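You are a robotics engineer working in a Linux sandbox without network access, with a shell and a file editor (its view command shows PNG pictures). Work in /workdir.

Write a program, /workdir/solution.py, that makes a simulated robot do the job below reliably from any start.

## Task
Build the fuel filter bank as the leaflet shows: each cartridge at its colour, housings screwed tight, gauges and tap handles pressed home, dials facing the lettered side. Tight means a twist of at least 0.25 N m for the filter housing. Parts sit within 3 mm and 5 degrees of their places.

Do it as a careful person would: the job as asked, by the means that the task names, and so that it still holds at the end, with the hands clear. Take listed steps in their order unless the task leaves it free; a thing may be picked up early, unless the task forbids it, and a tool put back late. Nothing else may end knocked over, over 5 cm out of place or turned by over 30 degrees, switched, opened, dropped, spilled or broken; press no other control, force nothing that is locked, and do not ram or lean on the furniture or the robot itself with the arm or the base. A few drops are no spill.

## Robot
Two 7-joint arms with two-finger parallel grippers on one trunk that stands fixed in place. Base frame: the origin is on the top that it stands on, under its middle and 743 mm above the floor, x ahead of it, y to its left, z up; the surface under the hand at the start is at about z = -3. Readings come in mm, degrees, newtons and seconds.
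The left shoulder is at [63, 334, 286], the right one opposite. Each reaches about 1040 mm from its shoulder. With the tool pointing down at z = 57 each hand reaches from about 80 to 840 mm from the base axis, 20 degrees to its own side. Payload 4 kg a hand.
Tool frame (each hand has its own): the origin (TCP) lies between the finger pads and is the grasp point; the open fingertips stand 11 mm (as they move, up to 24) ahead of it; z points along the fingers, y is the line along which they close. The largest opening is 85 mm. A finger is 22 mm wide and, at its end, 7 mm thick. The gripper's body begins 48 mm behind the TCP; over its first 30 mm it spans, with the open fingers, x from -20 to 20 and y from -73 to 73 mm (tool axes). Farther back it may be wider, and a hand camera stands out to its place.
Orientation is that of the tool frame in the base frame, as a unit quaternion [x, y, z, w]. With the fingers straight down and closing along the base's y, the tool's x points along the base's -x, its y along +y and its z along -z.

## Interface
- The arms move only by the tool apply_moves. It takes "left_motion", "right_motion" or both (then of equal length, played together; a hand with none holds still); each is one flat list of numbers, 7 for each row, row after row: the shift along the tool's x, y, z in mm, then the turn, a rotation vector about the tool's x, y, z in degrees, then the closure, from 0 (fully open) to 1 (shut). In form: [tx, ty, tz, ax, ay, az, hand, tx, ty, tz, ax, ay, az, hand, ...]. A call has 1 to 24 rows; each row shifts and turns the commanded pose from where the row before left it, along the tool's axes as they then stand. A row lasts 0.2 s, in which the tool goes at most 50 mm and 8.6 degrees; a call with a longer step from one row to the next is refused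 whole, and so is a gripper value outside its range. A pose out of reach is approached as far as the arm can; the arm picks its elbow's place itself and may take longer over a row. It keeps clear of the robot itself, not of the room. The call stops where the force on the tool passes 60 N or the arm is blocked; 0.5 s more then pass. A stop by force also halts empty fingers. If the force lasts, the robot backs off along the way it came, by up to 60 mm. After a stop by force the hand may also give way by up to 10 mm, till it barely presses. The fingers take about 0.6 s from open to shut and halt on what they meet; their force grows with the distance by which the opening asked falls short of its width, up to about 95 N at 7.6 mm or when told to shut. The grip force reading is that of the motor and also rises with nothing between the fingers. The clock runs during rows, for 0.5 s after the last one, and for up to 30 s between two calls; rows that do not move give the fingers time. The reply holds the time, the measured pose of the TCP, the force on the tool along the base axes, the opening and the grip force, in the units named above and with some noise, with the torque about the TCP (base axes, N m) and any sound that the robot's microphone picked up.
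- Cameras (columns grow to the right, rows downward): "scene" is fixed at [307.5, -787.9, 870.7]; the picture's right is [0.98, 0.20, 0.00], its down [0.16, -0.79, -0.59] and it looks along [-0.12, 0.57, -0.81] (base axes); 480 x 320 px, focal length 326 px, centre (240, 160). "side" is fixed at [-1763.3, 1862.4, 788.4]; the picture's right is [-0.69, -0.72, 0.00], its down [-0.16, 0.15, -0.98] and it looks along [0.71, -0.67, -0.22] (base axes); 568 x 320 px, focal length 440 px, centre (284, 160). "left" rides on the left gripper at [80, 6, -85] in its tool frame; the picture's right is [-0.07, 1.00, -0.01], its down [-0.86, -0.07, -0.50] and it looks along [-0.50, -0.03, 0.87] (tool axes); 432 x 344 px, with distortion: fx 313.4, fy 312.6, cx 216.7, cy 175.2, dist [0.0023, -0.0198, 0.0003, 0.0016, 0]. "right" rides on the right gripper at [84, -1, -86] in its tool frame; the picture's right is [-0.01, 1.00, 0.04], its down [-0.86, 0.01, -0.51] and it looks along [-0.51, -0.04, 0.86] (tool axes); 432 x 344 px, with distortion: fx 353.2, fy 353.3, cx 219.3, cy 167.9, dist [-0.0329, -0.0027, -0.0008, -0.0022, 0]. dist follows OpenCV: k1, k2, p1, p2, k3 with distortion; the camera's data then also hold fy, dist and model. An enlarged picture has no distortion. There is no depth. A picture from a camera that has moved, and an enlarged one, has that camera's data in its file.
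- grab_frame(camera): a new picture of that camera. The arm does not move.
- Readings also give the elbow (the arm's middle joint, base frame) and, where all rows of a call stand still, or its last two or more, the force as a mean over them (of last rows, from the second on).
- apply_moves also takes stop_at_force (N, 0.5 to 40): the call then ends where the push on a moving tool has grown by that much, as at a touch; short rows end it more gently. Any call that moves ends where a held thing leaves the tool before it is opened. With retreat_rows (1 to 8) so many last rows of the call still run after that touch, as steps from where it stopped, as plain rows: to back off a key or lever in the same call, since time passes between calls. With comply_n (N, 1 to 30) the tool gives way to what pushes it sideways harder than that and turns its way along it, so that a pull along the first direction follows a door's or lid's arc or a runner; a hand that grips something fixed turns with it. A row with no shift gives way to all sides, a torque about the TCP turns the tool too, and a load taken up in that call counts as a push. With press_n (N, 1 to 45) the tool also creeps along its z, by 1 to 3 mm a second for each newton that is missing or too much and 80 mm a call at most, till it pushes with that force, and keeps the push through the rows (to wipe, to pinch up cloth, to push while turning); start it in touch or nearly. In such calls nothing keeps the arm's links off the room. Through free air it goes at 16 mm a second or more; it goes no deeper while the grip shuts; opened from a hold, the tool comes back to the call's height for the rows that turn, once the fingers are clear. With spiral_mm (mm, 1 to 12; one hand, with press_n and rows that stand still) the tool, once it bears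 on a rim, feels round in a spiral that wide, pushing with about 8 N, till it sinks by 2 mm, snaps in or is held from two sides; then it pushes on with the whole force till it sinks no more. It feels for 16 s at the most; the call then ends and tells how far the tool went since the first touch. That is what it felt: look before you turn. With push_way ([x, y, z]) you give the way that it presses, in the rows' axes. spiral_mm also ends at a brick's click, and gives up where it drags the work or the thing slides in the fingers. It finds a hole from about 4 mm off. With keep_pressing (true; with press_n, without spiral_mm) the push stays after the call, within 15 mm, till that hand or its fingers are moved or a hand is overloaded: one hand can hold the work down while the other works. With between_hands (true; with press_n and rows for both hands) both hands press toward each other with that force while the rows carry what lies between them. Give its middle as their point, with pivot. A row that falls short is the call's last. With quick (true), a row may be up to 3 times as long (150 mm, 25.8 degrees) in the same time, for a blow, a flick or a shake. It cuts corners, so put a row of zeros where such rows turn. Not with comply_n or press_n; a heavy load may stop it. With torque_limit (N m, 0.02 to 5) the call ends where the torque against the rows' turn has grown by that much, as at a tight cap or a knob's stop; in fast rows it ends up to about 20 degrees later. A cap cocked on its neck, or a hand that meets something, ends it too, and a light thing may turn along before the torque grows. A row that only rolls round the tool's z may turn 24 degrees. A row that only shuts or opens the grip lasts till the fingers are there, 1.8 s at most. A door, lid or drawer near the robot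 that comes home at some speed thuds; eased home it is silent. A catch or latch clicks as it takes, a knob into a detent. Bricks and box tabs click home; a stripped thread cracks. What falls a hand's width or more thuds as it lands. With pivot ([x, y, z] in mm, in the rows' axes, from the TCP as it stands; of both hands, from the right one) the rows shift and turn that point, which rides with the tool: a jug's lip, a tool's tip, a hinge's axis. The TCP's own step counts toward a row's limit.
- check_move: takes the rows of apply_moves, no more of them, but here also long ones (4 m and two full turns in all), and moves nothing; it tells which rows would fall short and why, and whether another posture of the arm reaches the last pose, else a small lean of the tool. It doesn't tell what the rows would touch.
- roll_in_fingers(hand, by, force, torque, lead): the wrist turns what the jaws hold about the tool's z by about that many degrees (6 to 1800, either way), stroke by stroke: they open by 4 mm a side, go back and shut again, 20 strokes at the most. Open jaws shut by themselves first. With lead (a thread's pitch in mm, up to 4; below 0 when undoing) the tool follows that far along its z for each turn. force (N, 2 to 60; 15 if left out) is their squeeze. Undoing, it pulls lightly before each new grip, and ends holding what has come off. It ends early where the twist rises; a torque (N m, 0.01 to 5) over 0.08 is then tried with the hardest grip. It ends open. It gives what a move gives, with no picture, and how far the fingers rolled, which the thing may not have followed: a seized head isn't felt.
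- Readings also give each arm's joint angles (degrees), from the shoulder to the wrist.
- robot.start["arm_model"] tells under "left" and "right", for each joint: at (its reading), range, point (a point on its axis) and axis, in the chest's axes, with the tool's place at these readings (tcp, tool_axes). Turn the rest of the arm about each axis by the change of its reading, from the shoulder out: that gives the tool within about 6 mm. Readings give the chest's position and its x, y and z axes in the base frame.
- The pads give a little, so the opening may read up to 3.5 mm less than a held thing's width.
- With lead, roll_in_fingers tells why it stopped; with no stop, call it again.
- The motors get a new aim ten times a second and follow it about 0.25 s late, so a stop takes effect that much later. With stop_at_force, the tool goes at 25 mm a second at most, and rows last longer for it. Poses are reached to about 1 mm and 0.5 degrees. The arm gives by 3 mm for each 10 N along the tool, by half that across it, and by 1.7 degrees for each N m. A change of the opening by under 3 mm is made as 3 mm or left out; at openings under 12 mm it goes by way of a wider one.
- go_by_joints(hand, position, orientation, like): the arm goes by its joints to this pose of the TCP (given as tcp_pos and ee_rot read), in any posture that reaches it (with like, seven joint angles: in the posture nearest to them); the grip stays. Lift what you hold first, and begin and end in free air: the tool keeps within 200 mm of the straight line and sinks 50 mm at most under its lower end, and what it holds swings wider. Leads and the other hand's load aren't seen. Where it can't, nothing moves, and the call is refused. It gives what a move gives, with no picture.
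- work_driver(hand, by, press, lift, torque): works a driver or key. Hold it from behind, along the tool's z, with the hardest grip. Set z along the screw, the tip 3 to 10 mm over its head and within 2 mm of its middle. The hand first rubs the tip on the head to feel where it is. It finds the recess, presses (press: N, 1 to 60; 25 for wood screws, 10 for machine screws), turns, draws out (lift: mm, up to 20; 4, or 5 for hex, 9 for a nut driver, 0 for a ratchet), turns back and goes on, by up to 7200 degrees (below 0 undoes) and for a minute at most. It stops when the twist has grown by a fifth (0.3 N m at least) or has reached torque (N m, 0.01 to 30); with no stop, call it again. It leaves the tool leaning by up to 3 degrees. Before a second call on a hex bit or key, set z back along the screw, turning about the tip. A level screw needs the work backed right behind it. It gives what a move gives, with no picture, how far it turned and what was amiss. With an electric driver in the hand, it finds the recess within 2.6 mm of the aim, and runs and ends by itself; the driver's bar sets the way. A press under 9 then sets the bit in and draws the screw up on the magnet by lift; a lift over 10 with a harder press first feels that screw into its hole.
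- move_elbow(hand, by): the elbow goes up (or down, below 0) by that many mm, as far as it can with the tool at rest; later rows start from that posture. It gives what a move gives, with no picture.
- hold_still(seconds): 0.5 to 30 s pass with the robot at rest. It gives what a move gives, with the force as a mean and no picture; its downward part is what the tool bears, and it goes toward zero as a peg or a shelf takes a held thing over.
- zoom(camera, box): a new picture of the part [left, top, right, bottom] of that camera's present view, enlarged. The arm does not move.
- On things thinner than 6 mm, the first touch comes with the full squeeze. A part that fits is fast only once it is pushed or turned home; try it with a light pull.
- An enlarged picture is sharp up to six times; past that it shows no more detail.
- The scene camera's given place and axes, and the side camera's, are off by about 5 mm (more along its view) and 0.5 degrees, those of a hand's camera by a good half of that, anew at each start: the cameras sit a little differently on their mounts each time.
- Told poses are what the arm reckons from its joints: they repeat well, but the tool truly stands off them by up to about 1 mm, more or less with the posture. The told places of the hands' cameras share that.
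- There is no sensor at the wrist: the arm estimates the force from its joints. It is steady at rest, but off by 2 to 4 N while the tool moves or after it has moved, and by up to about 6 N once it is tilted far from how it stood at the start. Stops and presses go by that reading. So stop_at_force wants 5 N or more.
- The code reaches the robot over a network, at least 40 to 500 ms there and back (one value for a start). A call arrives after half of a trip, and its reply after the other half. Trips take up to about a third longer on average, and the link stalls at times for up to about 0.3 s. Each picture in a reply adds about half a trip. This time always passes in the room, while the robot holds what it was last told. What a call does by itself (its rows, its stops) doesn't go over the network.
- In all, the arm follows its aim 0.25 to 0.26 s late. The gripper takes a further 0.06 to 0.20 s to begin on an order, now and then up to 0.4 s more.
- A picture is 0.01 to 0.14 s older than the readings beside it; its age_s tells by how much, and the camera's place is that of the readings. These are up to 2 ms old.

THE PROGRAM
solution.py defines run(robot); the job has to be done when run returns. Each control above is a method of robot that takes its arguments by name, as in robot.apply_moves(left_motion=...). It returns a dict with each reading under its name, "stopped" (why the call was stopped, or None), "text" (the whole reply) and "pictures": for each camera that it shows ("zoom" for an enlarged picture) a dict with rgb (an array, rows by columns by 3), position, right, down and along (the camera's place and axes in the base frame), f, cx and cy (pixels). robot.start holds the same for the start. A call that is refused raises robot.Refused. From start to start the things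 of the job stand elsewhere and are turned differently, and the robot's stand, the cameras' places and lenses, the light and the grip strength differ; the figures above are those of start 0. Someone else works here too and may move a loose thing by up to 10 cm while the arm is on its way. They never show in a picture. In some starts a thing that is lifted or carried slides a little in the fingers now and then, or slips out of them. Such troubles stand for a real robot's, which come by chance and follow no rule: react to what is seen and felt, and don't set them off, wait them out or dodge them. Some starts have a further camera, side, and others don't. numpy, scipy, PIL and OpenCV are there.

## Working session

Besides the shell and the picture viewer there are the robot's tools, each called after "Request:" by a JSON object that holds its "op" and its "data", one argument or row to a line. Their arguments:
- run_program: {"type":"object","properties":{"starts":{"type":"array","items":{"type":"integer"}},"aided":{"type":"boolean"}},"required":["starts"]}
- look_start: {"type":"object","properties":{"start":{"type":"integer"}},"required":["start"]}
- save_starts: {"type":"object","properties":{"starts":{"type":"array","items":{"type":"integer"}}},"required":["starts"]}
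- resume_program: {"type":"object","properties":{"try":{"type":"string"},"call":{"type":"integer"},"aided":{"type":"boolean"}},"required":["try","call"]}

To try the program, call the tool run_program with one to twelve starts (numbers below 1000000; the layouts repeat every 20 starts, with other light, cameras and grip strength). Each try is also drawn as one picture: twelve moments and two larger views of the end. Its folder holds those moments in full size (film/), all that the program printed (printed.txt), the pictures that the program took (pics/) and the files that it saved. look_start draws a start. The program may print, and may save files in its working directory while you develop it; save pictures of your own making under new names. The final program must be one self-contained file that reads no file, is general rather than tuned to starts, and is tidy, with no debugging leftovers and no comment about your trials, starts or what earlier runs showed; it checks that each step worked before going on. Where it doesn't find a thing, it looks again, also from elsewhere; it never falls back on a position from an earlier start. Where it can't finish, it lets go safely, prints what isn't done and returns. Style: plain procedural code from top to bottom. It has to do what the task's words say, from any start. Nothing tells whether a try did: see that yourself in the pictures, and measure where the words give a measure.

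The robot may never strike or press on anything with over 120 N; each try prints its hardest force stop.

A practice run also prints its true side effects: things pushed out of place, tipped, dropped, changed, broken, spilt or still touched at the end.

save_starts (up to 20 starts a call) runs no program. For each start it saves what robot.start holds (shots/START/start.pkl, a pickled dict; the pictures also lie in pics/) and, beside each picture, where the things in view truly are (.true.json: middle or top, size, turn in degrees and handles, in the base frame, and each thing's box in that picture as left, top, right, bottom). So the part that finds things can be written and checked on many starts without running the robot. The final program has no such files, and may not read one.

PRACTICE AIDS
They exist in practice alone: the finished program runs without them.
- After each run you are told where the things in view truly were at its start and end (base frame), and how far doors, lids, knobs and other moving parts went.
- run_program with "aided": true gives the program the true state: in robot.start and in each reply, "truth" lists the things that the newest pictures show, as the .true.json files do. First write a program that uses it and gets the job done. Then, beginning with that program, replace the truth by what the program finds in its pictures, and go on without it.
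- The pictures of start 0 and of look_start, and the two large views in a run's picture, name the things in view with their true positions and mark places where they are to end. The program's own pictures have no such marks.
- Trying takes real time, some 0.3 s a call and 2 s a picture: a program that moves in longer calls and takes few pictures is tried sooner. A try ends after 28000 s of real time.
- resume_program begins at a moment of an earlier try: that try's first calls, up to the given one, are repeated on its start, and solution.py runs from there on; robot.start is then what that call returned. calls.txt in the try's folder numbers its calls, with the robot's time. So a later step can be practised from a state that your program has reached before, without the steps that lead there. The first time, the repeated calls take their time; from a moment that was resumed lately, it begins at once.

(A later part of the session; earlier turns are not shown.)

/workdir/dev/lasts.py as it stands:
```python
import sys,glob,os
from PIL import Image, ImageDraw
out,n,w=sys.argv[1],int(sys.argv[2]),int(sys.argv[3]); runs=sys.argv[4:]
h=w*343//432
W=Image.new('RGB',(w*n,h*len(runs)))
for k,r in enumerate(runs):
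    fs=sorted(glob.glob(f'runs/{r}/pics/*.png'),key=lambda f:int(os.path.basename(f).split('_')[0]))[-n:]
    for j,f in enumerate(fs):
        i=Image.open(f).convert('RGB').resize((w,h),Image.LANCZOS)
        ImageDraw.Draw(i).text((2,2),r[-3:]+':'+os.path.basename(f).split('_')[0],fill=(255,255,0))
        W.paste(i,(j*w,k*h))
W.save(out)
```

View /workdir/runs/062_start238/film.png

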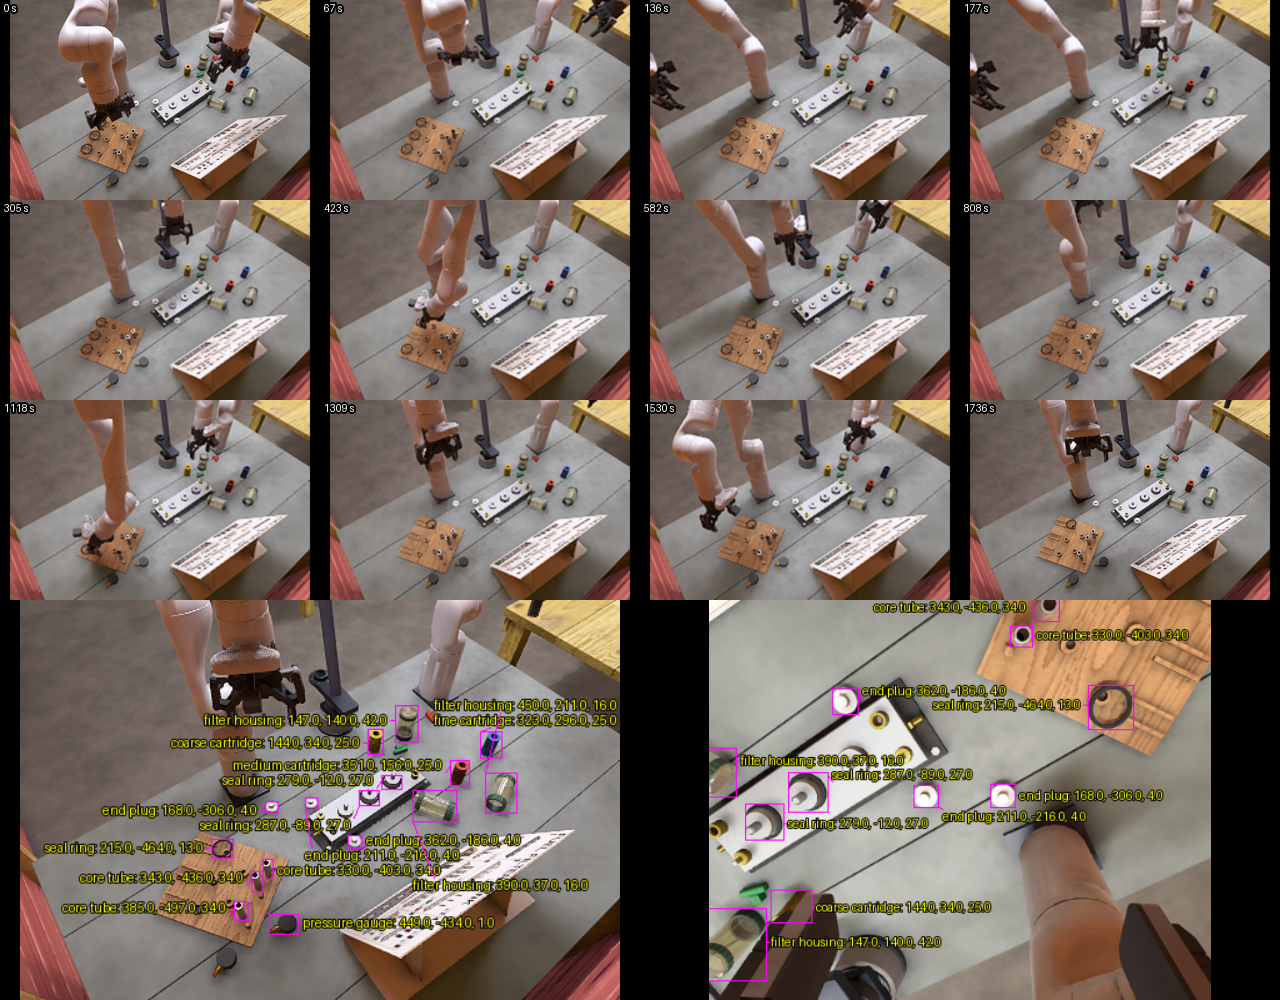

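```bash
cd /workdir && cmp solution.py dev/solution_060.py && echo same && wc -l solution.py && ls -d */062_* 2>/dev/null; ls; ls src; cat dev/ends.py | head -30
```

```text
same
2319 solution.py
runs/062_start123459
runs/062_start235
runs/062_start236
runs/062_start237
runs/062_start238
runs/062_start58217
runs/062_start777006
runs/062_start904411
__pycache__
dev
pics
runs
shots
solution.py
src
start0
v
p0_geom.py
p1_shapes.py
p2_fit.py
p3_move.py
p4a_scan.py
p4b_find.py
p4c_survey.py
p5_plan.py
p6_hand.py
p7_job.py
import sys
from PIL import Image, ImageDraw
out=sys.argv[1]; runs=sys.argv[2:]
W=Image.new('RGB',(1280,400*len(runs)))
for k,r in enumerate(runs):
    i=Image.open(f'runs/{r}/film.png').convert('RGB').crop((0,600,1280,1000))
    ImageDraw.Draw(i).text((625,2),r,fill=(255,255,255))
    W.paste(i,(0,400*k))
W.save(out)
```

View /tmp/a.png

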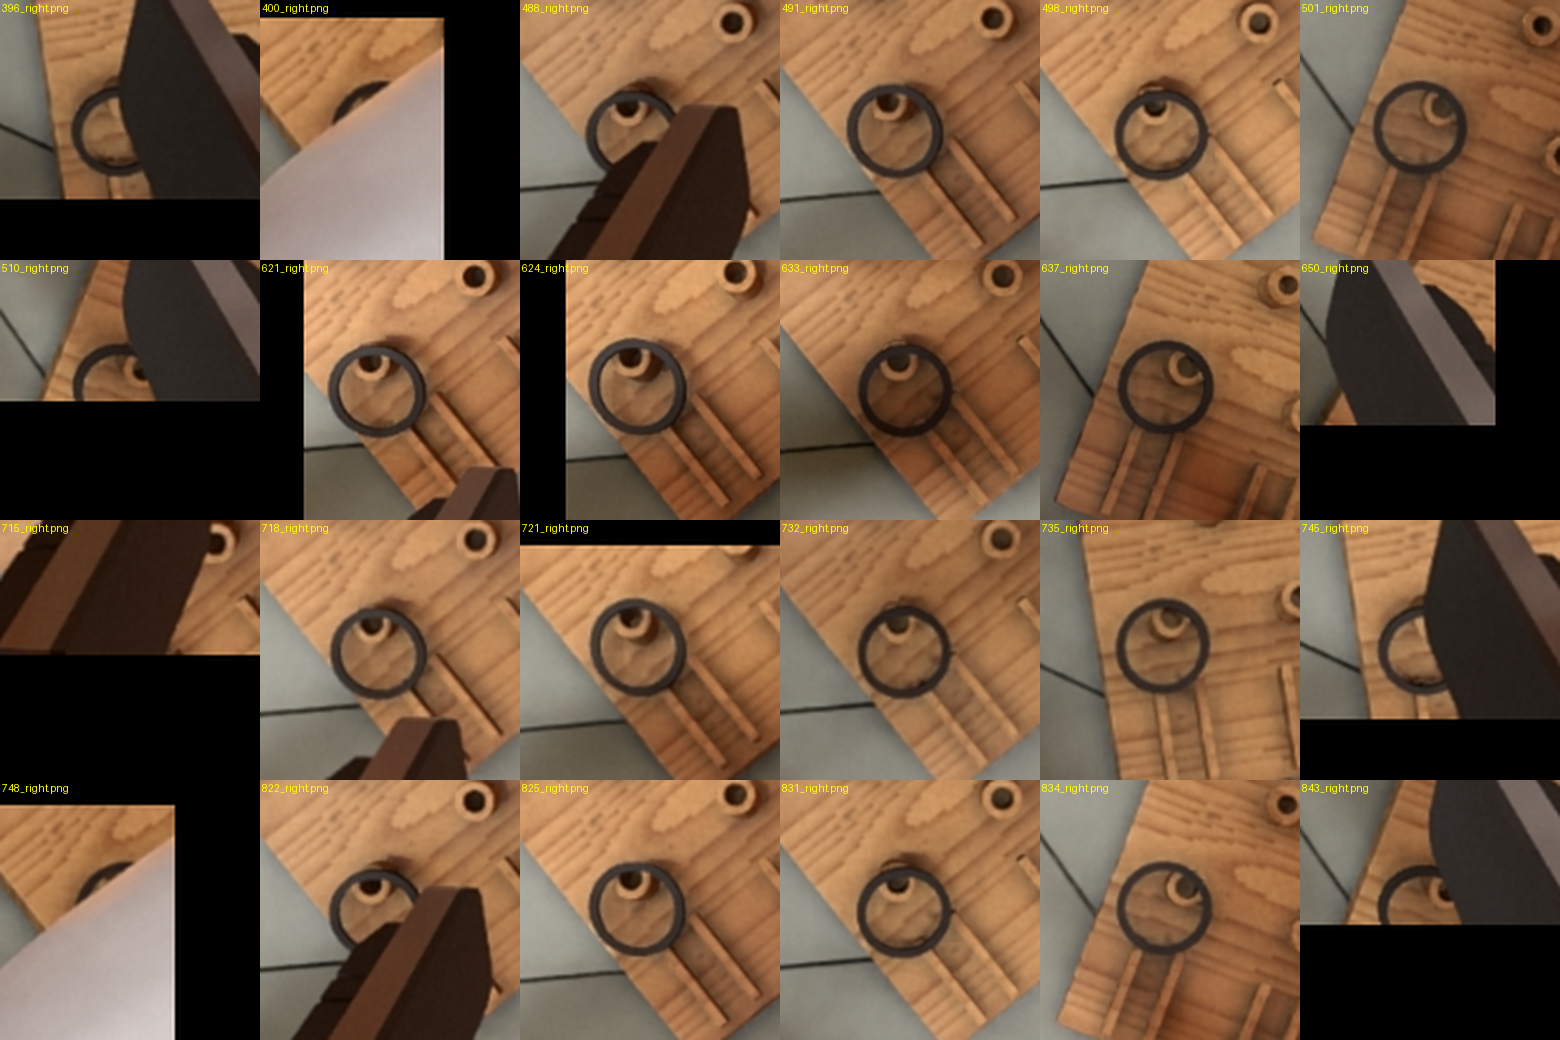

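```bash
cd /workdir && cat runs/062_start238/printed.txt | head -60; cat src/p4b_find.py
```

```text
Setback with a ring: the right arm was stopped (stopped (right hand): the held thing left the tool; the commanded pose is now the measured one).
Setback with a ring: none is to be found.
Not done: ring, tube, tube, tube, yellow cartridge, red cartridge, blue cartridge, plug, plug, plug, housing, housing, housing, red handle, green handle, gauge, gauge.
# ---------------------------------------------------------------- finding the bank, the tray and the leaflet

# Search widths of fits, in pixels.
FINE = (8, 5, 3, 2, 2)
WIDE = (16, 12) + FINE


def showing(views, shape, pose, share):
    return [view for view in views if edge_match(view, shape, pose)[1][0] > share]


def slide_to_fit(views, shape, pose, spread):
    """Fits the place, the heading and the scale of a thing that stands level."""
    def moved(values):
        return pose @ shift(*values[:3]) @ turn(z=values[3]) @ magnify(1 + values[4])

    terms = [(shape, view, lambda values, eye=inv(eye_of(view)): eye @ moved(values), screens_in(view, STAND))
             for view in showing(views, shape, pose, 0.1)]
    return moved(fit(terms, spread, FINE)[0])


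def find_fixture(name, views, plates, shape, probes, rests, spots, spread, least=0.25):
    """The pose and scale of a large thing: searched for by its paint and its plates, then fitted with its shape."""
    found = []
    for rest in rests:
        ahead = spots
        for probe in (probes[::3], probes):
            ahead = ahead[pooled([paint_match(view, probe, rest, ahead) for view in views]) > 0.4]
        if len(ahead):
            middle = np.median(ahead, axis=0)
            scores = pooled([edge_match(view, plates, shift(*middle) @ rest, ahead - middle, 2, 60) for view in views])
            scores *= 1 + pooled([paint_match(view, probes, rest, ahead) for view in views])
            found.append((scores.max(), shift(*ahead[np.argmax(scores)]) @ rest))
    poses = [slide_to_fit(views, shape, pose, spread) for _, pose in sorted(found, key=lambda item: -item[0])[:6]]
    scores = [likeness(views, shape, probes, pose) for pose in poses]
    log(name, np.round(scores, 2), [np.round(p[:2, 3]) for p in poses])
    require(max(scores, default=0) > least, f"the {name} is not seen")
    pose = slide_to_fit(views, shape, poses[np.argmax(scores)], spread)
    scale = norm(pose[:3, 0])
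    log(name, "scale", scale, pose[:3, 3], heading(pose[:3, 0]))
    return pose @ magnify(1 / scale), scale


def find_bank(views):
    probes = ([("tan", at[:3, 3] + (side, 0, 9)) for at in TAPS + SOCKETS for side in (-7, 7)]
              + [("dark", (x, y, -29.4)) for x in (-80, 80) for y in (-50, 50)]
              + [("steel", (x, 0, 0)) for x in (-110, 110)])
    rests = [turn(z=spin) @ magnify(scale) @ shift(z=BANK_HEIGHT)
             for spin in range(-117, -62, 3) for scale in np.arange(0.9, 1.24, 0.04)]
    spots = grid(range(140, 440, 5), range(-480, 481, 5), W["bench"])
    W["bank"], W["scale"] = find_fixture("bank", views, BANK_PLATES, BANK_EDGES, probes, rests, spots,
                                         (5, 5, 6, 2, 0.04))


def pad_term(view, error):
    """A term for fit() that lays the open pads on a view; error(parameters) is how the camera sits off its place."""
    mount = np.mean(W["mounts"][view["hand"]], axis=0)
    return pad_edges(), view, lambda values: inv(error(values)) @ mount, []


def calibrate_on_pads(views):
    """A first measure of how a camera sits, from its views of its own finger pads."""
    terms, spread = [pad_term(view, six) for view in views], (3, 3, 4, 0.1, 0.1, 0.3)
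    across, along = np.arange(-7.5, 8, 2.5), range(-12, 13, 3)
    tries = [fit(terms, spread, (16, 12, 8, 5, 3), (*offset, 0, 0, 0))
             for offset in itertools.product(across, across, along)]
    tries = [fit(terms, spread, FINE, values) for values, _ in sorted(tries, key=lambda t: -sum(t[1]))[:20]]
    values, _ = max(tries, key=lambda t: sum(t[1]))
    log("pads", np.round(values, 2), np.round(_, 2), sum(norm(t[0] - values) < 0.5 for t in tries))
    W["lens_error"][views[0]["hand"]] = six(values)


def calibrate(views, pad_views):
    """Fits the bank's pose and scale and how each camera sits, to views of the bank and of the finger pads."""
    bank = W["bank"] @ magnify(W["scale"])
    errors = {"left": lambda values: six(values[7:13]), "right": lambda values: six(values[13:19])}

    def bank_at(values):
        return bank @ six(values) @ magnify(1 + values[6])

    terms = [(BANK_EDGES, view, lambda values, v=view: inv(v["told"] @ errors[v["hand"]](values)) @ bank_at(values),
              screens_in(view, STAND)) for view in showing(views, BANK_EDGES, bank, 0.25)]
    terms += [pad_term(view, errors[view["hand"]]) for view in pad_views]
    guess = np.concatenate([np.zeros(7)] + [np.r_[e[:3, 3], turn_of(e)] for e in map(W["lens_error"].get, HANDS)])
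    spread = (5, 5, 8, 0.05, 0.05, 2, 0.04) + (3, 3, 4, 0.3, 0.3, 0.3) * 2
    values, shares = fit(terms, spread, (8, 8) + FINE, guess)
    note("calibrate", terms, values, shares)
    require(np.median(shares) > 0.55, "the bank is not clearly seen")
    W["lens_error"] = {hand: errors[hand](values) for hand in HANDS}
    W["scale"] = norm(bank_at(values)[:3, 0])
    W["bank"] = bank_at(values) @ magnify(1 / W["scale"])
    W["bench"] = W["bank"][2, 3] - BANK_HEIGHT * W["scale"]
    W["shapes"] = {kind: scaled(shape, W["scale"]) for kind, shape in SHAPES.items()}


def surroundings(right, left):
    """Walls for the arms to keep inside of: behind the bench and at its two ends."""
    return [block((840, 0, 500), (100, 1500, 900))] + [block((300, y, 500), (900, 100, 900))
                                                       for y in (right - 100, left + 100)]


def find_tray(views, near=np.zeros(2), within=1e4, least=0.25):
    wood = [("tan", (x, y, 0)) for x in (-90, 0, 90) for y in (-50, 60)]
    rests = [turn(z=spin) @ magnify(W["scale"]) @ shift(z=TRAY_HEIGHT) for spin in range(-135, -44, 3)]
    spots = grid(range(110, 560, 4), W["bank"][1, 3] + np.arange(-640, 640, 4), W["bench"])
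    spots = spots[norm(spots[:, :2] - near) < within]
    pose, size = find_fixture("tray", views, TRAY[:1], TRAY[:6], wood, rests, spots, (5, 5, 0.01, 2, 0.01), least)
    W["tray"] = placed(scaled(TRAY, size), pose)


def follow_tray(views):
    """Brings the place of the loose tray up to date, if these views show enough of it."""
    views = showing(views, W["tray"][:1], np.eye(4), 0.6)
    for within in (25, 150) if views else ():
        with contextlib.suppress(Setback):
            return find_tray(views, W["tray"][0]["pose"][:2, 3], within, 0.4)


def find_leaflet(views):
    """Finds the leaflet by its lower edge: a line on the bench behind which it gets brighter, dark seams aside."""
    lights = [cv2.morphologyEx(tint_of(view)[..., 2], cv2.MORPH_CLOSE, np.ones((7, 7)))[None] for view in views]
    xs, ys, lines = np.arange(-480, 481, 4), np.arange(-150, 151, 2), []
    for spin in np.arange(-110, -70, 0.5):
        rest = shift(520, W["bank"][1, 3], W["bench"]) @ turn(z=spin)
        spots = apply(rest, grid(xs, ys, 0)).reshape(len(xs), len(ys), 1, 3)
        maps = [tally(view, light, 0, spots) for view, light in zip(views, lights)]
        rise = pooled([(np.clip(light[:, 2:] - light[:, :-2], 0, 0.3), seen[:, 2:] * seen[:, :-2])
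                       for light, seen in maps])
        total = np.cumsum(rise * (spots[:, 1:-1, 0, 0] > 380) - 0.1, axis=0)
        for steps in range(95, 117):
            gain = total[steps:] - total[:-steps]
            first, row = np.unravel_index(np.argmax(gain), gain.shape)
            lines.append((gain.max(), 4 * steps, rest @ shift(xs[first] + 2 * steps + 2, ys[row + 1])))
    gain, length, pose = max(lines, key=lambda line: line[0])
    log("leaflet", round(gain, 1), length, pose[:3, 3], heading(pose[:3, 0]))
    require(gain > 2, "the leaflet is not seen")
    W["leaflet"] = placed(scaled(LEAFLET, length / LEAFLET_WIDTH), pose)


# ---------------------------------------------------------------- finding the parts

PART_LIST = {("ring", None): 3, ("tube", None): 3, ("cartridge", "yellow"): 1, ("cartridge", "red"): 1,
             ("cartridge", "blue"): 1, ("plug", None): 3, ("housing", None): 3, ("handle", "red"): 1,
             ("handle", "green"): 1, ("gauge", None): 2}

# The ways in which each kind can rest on a flat top: its turn about x and y, and the turn about the vertical
# after which it looks the same again. The rare ones come of a fall.
USUAL_RESTS = {"ring": [(0, 0, 1)], "tube": [(0, 0, 1)], "cartridge": [(0, 0, 1)], "plug": [(0, 0, 1)],
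               "housing": [(0, 0, 1), (90, 0, 360)], "handle": [(0, 0, 180), (180, 0, 180), (90, 0, 360)],
               "gauge": [(90, 0, 360)]}
RARE_RESTS = {"ring": [], "tube": [(90, 0, 180)], "cartridge": [(90, 0, 180)],
              "plug": [(180, 0, 1), (45, 0, 360), (131.5, 0, 360)], "housing": [(180, 0, 1)], "handle": [(0, 46, 360)],
              "gauge": [(-90, 0, 360), (0, 69, 360), (0, 0, 180)]}


def height_of(kind):
    return corners_of(W["shapes"][kind])[:, 2].max()


def middle_of(part):
    return apply(part["pose"], (0, 0, height_of(part["kind"]) / 2))


def sort_of(thing):
    return thing["kind"], thing["colour"]


def swapped(part):
    """The part's pose with its ends swapped."""
    return part["pose"] @ shift(z=height_of(part["kind"])) @ turn(x=180)


def resting_poses(kind, rare):
    """For each way of resting, the poses with the part's middle at the origin, and the height of that middle."""
    for x, y, period in USUAL_RESTS[kind] + RARE_RESTS[kind] * rare:
        pose = turn(x, y) @ shift(z=-height_of(kind) / 2)
        step = 15 if kind in ("plug", "handle") else 7.5
        yield ([turn(z=spin) @ pose for spin in np.arange(0, period, step)],
               -corners_of(placed(W["shapes"][kind], pose))[:, 2].min())


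def probes_of(kind, colour, pose):
    """Points of a part, and the paint that is seen in their direction."""
    def circle(paint, z, radius):
        return [(paint, apply(turn(z=spin), (radius, 0, z))) for spin in range(0, 360, 90)]

    def along_top(paint, heights):
        return [(paint, apply(shift(z=z) @ turn(z=spin), 23 * pose[2, :3])) for z in heights for spin in (-25, 25)]

    upright, face_up = abs(pose[2, 2]) > 0.9, pose[2, 1] < -0.7
    probes = {"ring": circle("dark", 2.5, 22.2),
              "tube": (circle("black", 65, 1.5) + circle("steel", 55, 7) if upright else
                       [("holes", (0, 0, z)) for z in range(12, 55, 6)]),
              "cartridge": circle(colour, 12, 11.5) + circle(colour, 60, 11.5),
              "plug": circle("white", 13, 11) + circle("white", 18, 2),
              "housing": (circle("amber", 98, 11) + circle("amber", 50, 20) + circle("moss", 82, 23.5) if upright else
                          along_top("amber", (20, 50, 95)) + along_top("moss", (3, 12, 82, 88))),
              "handle": circle(colour, 6, 3) + [(colour, (x, 0, 19)) for x in (-17, -8, 8, 17)],
              "gauge": [("brass", (0, 0, z)) for z in (3, 7, 11, 15)] + circle("white" if face_up else "dark", 42, 7)}
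    return [(paint, np.array(point) * W["scale"]) for paint, point in probes[kind]]


def beside(part):
    """The solids round a part that rise above its foot."""
    centre, foot = middle_of(part), corners_of(shape_of(part))[:, 2].min()
    return [solid for solid in obstacles(but=part)
            if distance(solid, centre) < 350 and corners_of([solid])[:, 2].max() > foot + 1.5]


def refine(part, views, spread, reaches, start=None):
    """The pose near the part's, or near start, that fits the views best, and how well it fits the worst of them."""
    start, centre = part["pose"] if start is None else start, middle_of(part)
    others = beside(part)
    terms = [(W["shapes"][part["kind"]], view,
              lambda values, eye=inv(eye_of(view)): eye @ nudge(start, values, centre),
              screens_in(view, others)) for view in views]
    values, shares = fit(terms, spread, reaches)
    return nudge(start, values, centre), min(shares, default=0)


def busy_pixels(view, paint, size):
    """Pixels with this paint and with edges of most directions within size pixels of them."""
    window = np.ones((size // 2 | 1,) * 2)
    maps = [view["paints"][list(PAINTS).index(paint)] & view["seen"], *(view["edges"][0] > 153)]
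    near = [cv2.dilate(layer[::2, ::2].astype(np.uint8), window) for layer in maps]
    return 2 * np.argwhere((near[0] > 0) & (sum(near[1:]) > 4) & view["seen"][::2, ::2])[:, ::-1]


def has_room(part):
    """Whether the part would not stick in the bench or in any other thing; a tube may stand on a peg of the tray."""
    axis = apply(part["pose"], np.linspace(0, height_of(part["kind"]), 9)[:, None] * UP)
    points = np.vstack([skin(shape_of(part)), axis])
    solids = unpadded(solid for solid in obstacles() if all(solid is not peg for peg in W["tray"][6:9]))
    return clearance(points, solids, 0.0) > -5 and corners_of(shape_of(part))[:, 2].min() > W["bench"] - 4


def candidates(kind, colour, views, rare=False, near=None, within=1e4):
    """Parts of this sort that the views may show, each with a score."""
    shape, found = W["shapes"][kind], []
    for view in views:
        size = int(1.2 * max(height_of(kind), 50) * view["f"] / eye_of(view)[2, 3])
        for rests, height in resting_poses(kind, rare):
            probes = probes_of(kind, colour, rests[0])
            uv = busy_pixels(view, probes[0][0], size)
            floors = floor_under(spots_under(view, uv, W["bench"] + height + 5))
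            if kind == "ring":
                floors += RAIL_HEIGHT * W["scale"] * (np.abs(floors - W["bench"] - TRAY_HEIGHT * W["scale"]) < 2)
            spots = spots_under(view, uv, floors + height)
            spots = spots[(np.abs(spots[:, :2] - (330, W["bank"][1, 3])) < (380, 730)).all(1)]
            spots = spots if near is None else spots[norm(spots - near) < within]
            found += scan(view, shape, probes, rests, spots)
    parts, tried = [], []
    for _, pose in sorted(found, key=lambda item: -item[0]):
        part = {"kind": kind, "colour": colour, "pose": pose, "done": False, "tried": []}
        rivals = [other for other in tried if norm(middle_of(other) - middle_of(part)) < 14]
        if len(rivals) > 3 or any(norm(turn_of(inv(other["pose"]) @ pose)) < 25 for other in rivals):
            continue
        tried.append(dict(part))
        if not has_room(part):
            continue
        seeing = [view for view in views if in_picture(view, project(view, middle_of(part)))]
        seeing = showing(seeing, shape, pose, 0.6)
        options = [(refine(part, seeing, spread, (4, 3, 2, 2))[0], handicap)
                   for spread, handicap in (((3, 3, 0.3, 0.3, 0.3, 6), 0), ((3, 3, 5, 6, 6, 6), 0.04))]
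        scores = [likeness(seeing, shape, probes_of(kind, colour, p), p) - handicap for p, handicap in options]
        parts.append(dict(part, pose=options[np.argmax(scores)][0], score=max(scores)))
        if len(parts) >= 2 + 6 * rare + 5 * PART_LIST[kind, colour]:
            break
    return parts
```

```bash
cd /workdir && cat src/p4c_survey.py; ls dev
```

```text
# ---------------------------------------------------------------- looking the bench over

# Till the bench has been looked over, the arms stay above all that may stand on it.
UNSEEN = [block((500, 0, 60), (400, 1000, 70)), block((750, 0, 130), (250, 1000, 140))]

# For each sweep over the bench: the rows that the cameras aim at, and from how far.
SWEEPS = [((490, 330, 170), 440), ((560, 410, 260, 120), 380), ((650, 450, 290, 40), 480)]

# Bearings from which a flat thing's two faces are seen, counted from the normal of one of them.
BOTH_SIDES = np.array([0, 180, 35, -35, 145, -145])

# The way in which each label's log(red / green) and log(blue / green) differ from grey.
LABEL_HUES = {"yellow": (0.1, -1), "red": (1, 0.1), "blue": (-0.6, 0.8)}


def view_of(target, away, hands=None, points=None, margin=8.0, **angles):
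    """A list with one view of the target, from the first free hand that gets there; empty if none does."""
    for hand in hands or (HANDS if target[1] >= 0 else HANDS[::-1]):
        if not W["held"][hand] and aim_camera(hand, np.array(target, float), away, **angles):
            return [look(hand, points, margin)]
    return []


def sweep(xs, ys, away):
    return [view for y in ys for x in xs for view in view_of((x, y, W["bench"]), away)]


def look_at_pads(hand):
    return [look(hand, apply(tool(hand), corners_of([pad])), 8) for pad in pad_edges()[::2]]


def survey_fixtures(views, xs, away):
    """Finds the bank and what stands round it, and measures the cameras. Adds the views that it takes to the list."""
    views += sweep(xs, (-260, 260, 0), away)
    learn_grey(views)
    find_bank([prepare(view) for view in views])
    middle = W["bank"][1, 3]
    W["fixtures"] = UNSEEN + surroundings(middle - 820, middle + 820)
    for side in (-1, 1):
        end = side * middle + 520
        views += sweep(xs, side * np.linspace(260, end, 1 + max(0, int(np.ceil((end - 290) / 260))))[1:], away)
    pad_views = []
    for hand, spin in itertools.product(HANDS, (90, 270)):
        views += view_of(W["bank"][:3, 3], away - 90, [hand], spins=(spin - 30, spin, spin + 30))
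        pad_views += look_at_pads(hand)
    for hand in HANDS:
        calibrate_on_pads([view for view in pad_views if view["hand"] == hand])
    learn_grey(views)
    calibrate([prepare(view) for view in views], pad_views)
    find_tray(views)
    find_leaflet(views)


def all_rests(handle):
    """The poses in which a handle could rest at its spot with its bar heading the same way; they look much alike."""
    foot = corners_of(shape_of(handle))[:, 2].min()
    spot = shift(*middle_of(handle)[:2], foot) @ turn(z=heading(handle["pose"][:3, 0]))
    return [spot @ shift(z=up) @ pose for poses, up in resting_poses("handle", rare=True) for pose in poses[::12]]


def confirm(part, views):
    """Corrects a loose part's pose by close views. Returns how well the last of them shows it, from 0 to 1."""
    upright = abs(part["pose"][2, 2]) > 0.995
    turning = not upright or part["kind"] in SEAT_TURNS
    flat, leaning = (3, 3, 0.7, 0.3, 0.3, 4 if turning else 0.01), (4, 4, 3, 7, 7, 5)
    trials = [(part["pose"], flat, 0)]
    if part["kind"] in ("plug", "housing"):
        trials.append((swapped(part), flat, 0.03))
    if part["kind"] == "handle":
        trials += [(pose @ shift(off), flat, 0.03) for off in (0, 4, -4) for pose in all_rests(part)]
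    if part["kind"] == "tube" and not upright:
        trials += [(part["pose"] @ shift(z=off), flat, 0.02) for off in (-6, 6)]
    if turning:
        trials += [(nudge(part["pose"], (0, 0, 0, 0, 0, spin), middle_of(part)), flat, 0.01) for spin in (-8, 8)]
    if not upright or part["kind"] in ("ring", "plug"):
        trials += [(nudge(part["pose"], (0, 0, abs(x + y) / 5, x, y, 0), middle_of(part)), leaning, 0.08)
                   for x, y in ((0, 0), (16, 0), (-16, 0), (0, 16), (0, -16))]
    trials += [(shift(x, y) @ part["pose"], flat, 0.12) for x in (-4, 4) for y in (-4, 4)]
    results = []
    for pose, spread, handicap in trials:
        if any(score > 0.92 - handicap for score, _ in results):
            continue
        for view in views:
            reach = int(np.clip(4 * view["f"] / norm(eye_of(view)[:3, 3] - middle_of(part)), 8, 20))
            pose, share = refine(part, [view], spread, (reach, 12) + FINE, pose)
        results.append((share - handicap, pose))
    score, pose = max(results, key=lambda result: result[0])
    log("confirm", part["kind"], np.round(middle_of(part)), [round(r[0], 2) for r in results], np.round(middle_of(dict(part, pose=pose)) - middle_of(part), 1), np.round(turn_of(pose @ inv(part["pose"]))))
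    note_part("confirm", part, views[-1], pose, score)
    if score > 0.5:
        part["pose"] = pose
    return score


def unhidden(part, view):
    """The share of a part's outline that nothing hides in this view."""
    shape, pose = W["shapes"][part["kind"]], inv(eye_of(view)) @ part["pose"]
    free, whole = (len(outline(shape, pose, view, screens)[0]) for screens in (screens_in(view, beside(part)), []))
    return free / max(whole, 1)


def inspect(part):
    """Takes a close look at a part, from a second side if need be. Tells whether it is there."""
    for bearings in ((90, 135, 45, 180), (270, 225, 315, 0)):
        views = view_of(middle_of(part), 320, points=corners_of(shape_of(part)), leans=(22, 12), bearings=bearings)
        if views and confirm(part, views) * min(1, unhidden(part, views[0]) / 0.8) > 0.55:
            return True
    return False


def find_dial(gauge):
    """Looks at one face of a gauge, and turns its pose so that the printed face is the dial: the back is plain."""
    across, lying = heading(gauge["pose"][:3, 1]), abs(gauge["pose"][2, 1]) > 0.7
    for view in view_of(middle_of(gauge), 300, points=corners_of(shape_of(gauge)),
                        leans=(22, 12) if lying else (55, 40), bearings=across + BOTH_SIDES):
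        if confirm(gauge, [view]) > 0.5:
            side = np.sign((inv(gauge["pose"]) @ eye_of(view))[1, 3])
            face = [(x, 9 * side, 41.7 + z) for x in range(-15, 16) for z in range(-15, 16) if np.hypot(x, z) < 15]
            uv = project(view, apply(gauge["pose"] @ magnify(W["scale"]), face))
            contrast = np.hypot(*(sample(slope, uv[None])[0, :, 1] for slope in view["slopes"]))
            log("dial", side, np.round(np.percentile(contrast, (50, 80, 90, 95)), 1))
            if (np.percentile(contrast, 90) > 8) != (side < 0):
                gauge["pose"] = gauge["pose"] @ turn(z=180)


def loose_parts(seat=None):
    """The parts that lie about; given a seat, those that would fit it."""
    return [part for part in W["parts"] if not part["done"] and all(part is not held for held in W["held"].values())
            and (not seat or sort_of(part) == sort_of(seat))]


def forget(part):
    W["lost_at"].append(middle_of(part))
    W["parts"] = [other for other in W["parts"] if other is not part]


def vanished(views, but=None):
    """The loose parts that are not where they were, though these views would show them."""
    gone = []
    for part in loose_parts():
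        shares = [refine(part, [view], (1.5, 1.5, 0.3, 0.3, 0.3, 2), (5, 3, 2))[1]
                  for view in showing(views, shape_of(part), np.eye(4), 0.9) if unhidden(part, view) > 0.75]
        if shares:
            log("still", part["kind"], np.round(middle_of(part)), np.round(shares, 2))
        if max(shares, default=1) < 0.45 and part is not but:
            gone.append(part)
    return gone


def missing_sorts():
    return [sort for sort, count in PART_LIST.items() if sum(sort_of(part) == sort for part in W["parts"]) < count]


def take_stock(views, rare, near=None, within=1e4):
    """Brings the list of parts up to date by these views. What is not plain in them is looked at closely."""
    views = [prepare(view, W["leaflet"]) for view in views]
    if rare:
        follow_tray(views)
    for part in vanished(views):
        forget(part)
    found = [part for sort in missing_sorts() for part in candidates(*sort, views, rare, near, within)]
    doubts = 0
    for part in sorted(found, key=lambda candidate: -candidate["score"]):
        taken = any(norm(middle_of(other) - middle_of(part)) < 12 for other in W["parts"])
        if sort_of(part) not in missing_sorts() or taken or not has_room(part):
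            continue
        log("candidate", sort_of(part), np.round(middle_of(part)), round(part["score"], 2))
        if part["score"] > 0.66 or part["score"] > 0.3 and doubts < 4 + 4 * rare and inspect(part) and has_room(part):
            W["parts"].append(part)
            if part["kind"] == "gauge":
                find_dial(part)
        else:
            doubts += 1


def search():
    """Looks for the parts that are missing: round the spot where one got lost, then all over the bench."""
    for x, y, _ in itertools.islice(W["lost_at"], 6):
        if missing_sorts():
            spot, views = np.array([x, y, W["bench"]]), []
            for spin in (90, 270):
                views += view_of(spot, 360, spins=range(spin - 60, spin + 61, 30))
            take_stock(views, True, spot, 260)
    for xs, away in SWEEPS[1:] + SWEEPS[:1]:
        if missing_sorts():
            take_stock(sweep(xs, W["bank"][1, 3] + np.linspace(-560, 560, 6), away), rare=True)
    W["lost_at"] = []


def read_labels():
    """The colours of the labels under the three stations, from IN to OUT."""
    pose = W["bank"] @ magnify(W["scale"])
    patch = [(x, -43.5, z) for x in range(-27, 28, 3) for z in range(-24, -10, 3)]
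    votes = dict.fromkeys(itertools.permutations(LABEL_HUES), 0.0)
    for lean, bearing in itertools.product((30, 18), (180, 140, 220)):
        for view in view_of(apply(pose, (0, -43.5, -17)), 380, points=corners_of(placed(BANK, pose)),
                            leans=(lean, 22), bearings=(bearing, bearing - 20, bearing + 20)):
            prepare(view, [solid for part in W["parts"] for solid in shape_of(part)])
            hues = np.moveaxis(tint_of(view)[..., :2] - W["grey"][view["hand"]], -1, 0)
            labels = [tally(view, hues, [[0], [1]], apply(pose @ station, patch)) for station in STATIONS]
            for order in votes:
                votes[order] += sum(seen * hue @ LABEL_HUES[colour] for (hue, seen), colour in zip(labels, order))
        second, first = sorted(votes, key=votes.get)[-2:]
        log("labels", first, votes[first] - votes[second])
        if votes[first] > votes[second] + 0.6:
            return first
    raise Setback("the bank's labels cannot be read")


def survey():
    """Finds the bank, the tray, the leaflet and the parts, and reads the bank's labels."""
    for hand in HANDS:
        set_opening(hand, FULL_OPENING)
        calibrate_on_pads([look(hand)] + look_at_pads(hand))
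    arms = corners_of([solid for hand in HANDS for solid in arm_shape(hand, joints(hand))])[:, 1]
    W["fixtures"] = UNSEEN + surroundings(min(-520, arms.min() - 45), max(520, arms.max() + 45))
    views = []
    for xs, away in SWEEPS:
        try:
            survey_fixtures(views, xs, away)
            break
        except Setback as trouble:
            print(f"Looking again: {trouble}.")
    else:
        raise Setback("the bank, the tray and the leaflet were not all found")
    bank, middle = placed(scaled(BANK, W["scale"]), W["bank"]), W["bank"][1, 3]
    W.update(bank_tops=bank[:2], fixtures=bank + W["leaflet"] + surroundings(middle - 820, middle + 820))
    take_stock(views, rare=False)
    search()
    W["labels"] = read_labels()
banks.pkl
base0.py
dbg.py
e1.py
e10.py
e11.py
e12.py
e13.py
e14.py
e15.py
e16.py
e2.py
e3.py
e4.py
e5.py
e6.py
e7.py
e8.py
e9.py
ends.py
env.py
fake.py
final.py
full.sh
kin0.py
lasts.py
lens0.pkl
lg.sh
log.py
mk.sh
mont.py
raw.py
rect.py
seed0.py
solution_050.py
solution_060.py
sub.py
t_bank.py
t_col.py
t_colplan.py
t_column.py
t_dialup.py
t_find.py
t_flip.py
t_hand.py
t_leaf.py
t_leaf2.py
t_man.py
t_mc.py
t_near.py
t_parts.py
t_rests.py
t_ring.py
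t_ring2.py
t_ring3.py
t_ring4.py
t_stuck.py
t_stuck2.py
t_tray.py
t_tube.py
tf.sh
```

```bash
cd /workdir && python3 dev/ends.py /tmp/e1.png 062_start235 062_start236 062_start237 062_start58217 && python3 dev/ends.py /tmp/e2.png 062_start123459 062_start777006 062_start904411 062_start238 && python3 dev/lasts.py /tmp/l.png 3 220 062_start235 062_start236 062_start237 062_start58217 062_start123459 062_start777006 062_start904411
```

```text
(no output)
```

```bash
cd /workdir && ls -la /tmp/e1.png /tmp/e2.png /tmp/l.png && cat dev/t_column.py dev/env.py dev/raw.py
```

```text
-rw-r--r-- 1 agent agent 2419232 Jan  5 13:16 /tmp/e1.png
-rw-r--r-- 1 agent agent 2219177 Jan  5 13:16 /tmp/e2.png
-rw-r--r-- 1 agent agent 1128475 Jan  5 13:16 /tmp/l.png
exec(open('/workdir/dev/env.py').read())
loadck('033_start57',11)
W['lens_error']={h:np.eye(4) for h in HANDS}
def pic(n,h='right'):
    j=json.load(open(f'runs/052_start31337/pics/{n}_{h}.json')); j['rgb']=np.array(Image.open(f'runs/052_start31337/pics/{n}_{h}.png').convert('RGB'))
    v=make_view(h,j); v['fingers']=hand_shape(85)[6:]; v['arms']=[]; return v
for p in loose_parts():
    if p['kind']=='plug': forget(p)
for ns in ((655,658),(729,733,743,746),(818,831,835),(946,949,955,958)):
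    V=[pic(n) for n in ns]; learn_grey([pic(n) for n in (710,713,717,720,723,726)])
    V=[prepare(v,W['leaflet']) for v in V]
    C=sorted(candidates('plug',None,V,True),key=lambda p:-p['score'])
    print(ns,[(np.round(middle_of(p)).tolist(),round(p['score'],2),round(np.degrees(np.arccos(p['pose'][2,2])))) for p in C[:4]])
import glob
for f in sorted(glob.glob('/workdir/src/p*.py'))+['/workdir/dev/dbg.py']: exec(compile(open(f).read(),f,'exec'))
def note(*a): pass
note_part=note
def loadview(f):
    v=L(f); tone = cv2.GaussianBlur(20 * np.sqrt(v['rgb'].astype(np.float32) + 10), (0, 0), 0.9)
    v['slopes']=[cv2.Sobel(tone, cv2.CV_32F, *d) / 8 for d in ((1, 0), (0, 1))]; v['size']=np.array(v['rgb'].shape[1::-1]); return v
class Rb: pass
def loadrun(r):
    d=glob.glob(f'/workdir/runs/{r}')[0]; robot=Rb(); robot.start=L(d+'/start.pkl'); W.clear()
    W.update(robot=robot,now=robot.start,bench=-3.,held={h:None for h in HANDS},closure={h:0. for h in HANDS},lens_error={h:np.eye(4) for h in HANDS},shapes=SHAPES,scale=1.,parts=[],fixtures=[])
    V=[loadview(f) for f in sorted(glob.glob(d+'/views/*.pkl'))]
    W['mounts']={h:[inv(v['told'])@v['tool'] for v in V if v['hand']==h] for h in HANDS}
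    return V
def log(*a): print('  LOG',*a) if os.environ.get('V') else None
def loadck(r,k):
    d=f'/workdir/runs/{r}'; robot=Rb(); robot.start=L(d+'/start.pkl'); W.clear(); W.update(L(f'{d}/ck_{k}.pkl')); W.update(robot=robot,now={**robot.start,**W.get('now0',{})})
    if 'floors' in W:
        W['bank_tops']=W['floors'][:2]; W['fixtures']=[s for s in W['fixtures'] if not any(s is t for t in W['tray'])]
import numpy as np
from scipy.spatial.transform import Rotation as R
h='left'
def show(tag,r):
    print(tag,r['t'],r[h+'_tcp_pos'],r[h+'_ft_force'],r[h+'_ft_torque'],r[h+'_gripper_width'],r[h+'_grasp_force'],r.get('stopped'))
def tr(robot):
    r=robot.grab_frame(camera=h)
    print('     ',[(t['name'][:4],t['centre'],t['tilt'],t['yaw']) for t in r.get('truth',[]) if ('tube' in t['name'] or 'fine' in t['name']) and t['centre'][1]<-20])
c=1-(32.7*1.04-2.5)/85.2
def mv(robot,tag,rows,**k):
    r=robot.apply_moves(left_motion=[float(x) for x in rows],**k); show(tag,r); tr(robot); return r
```

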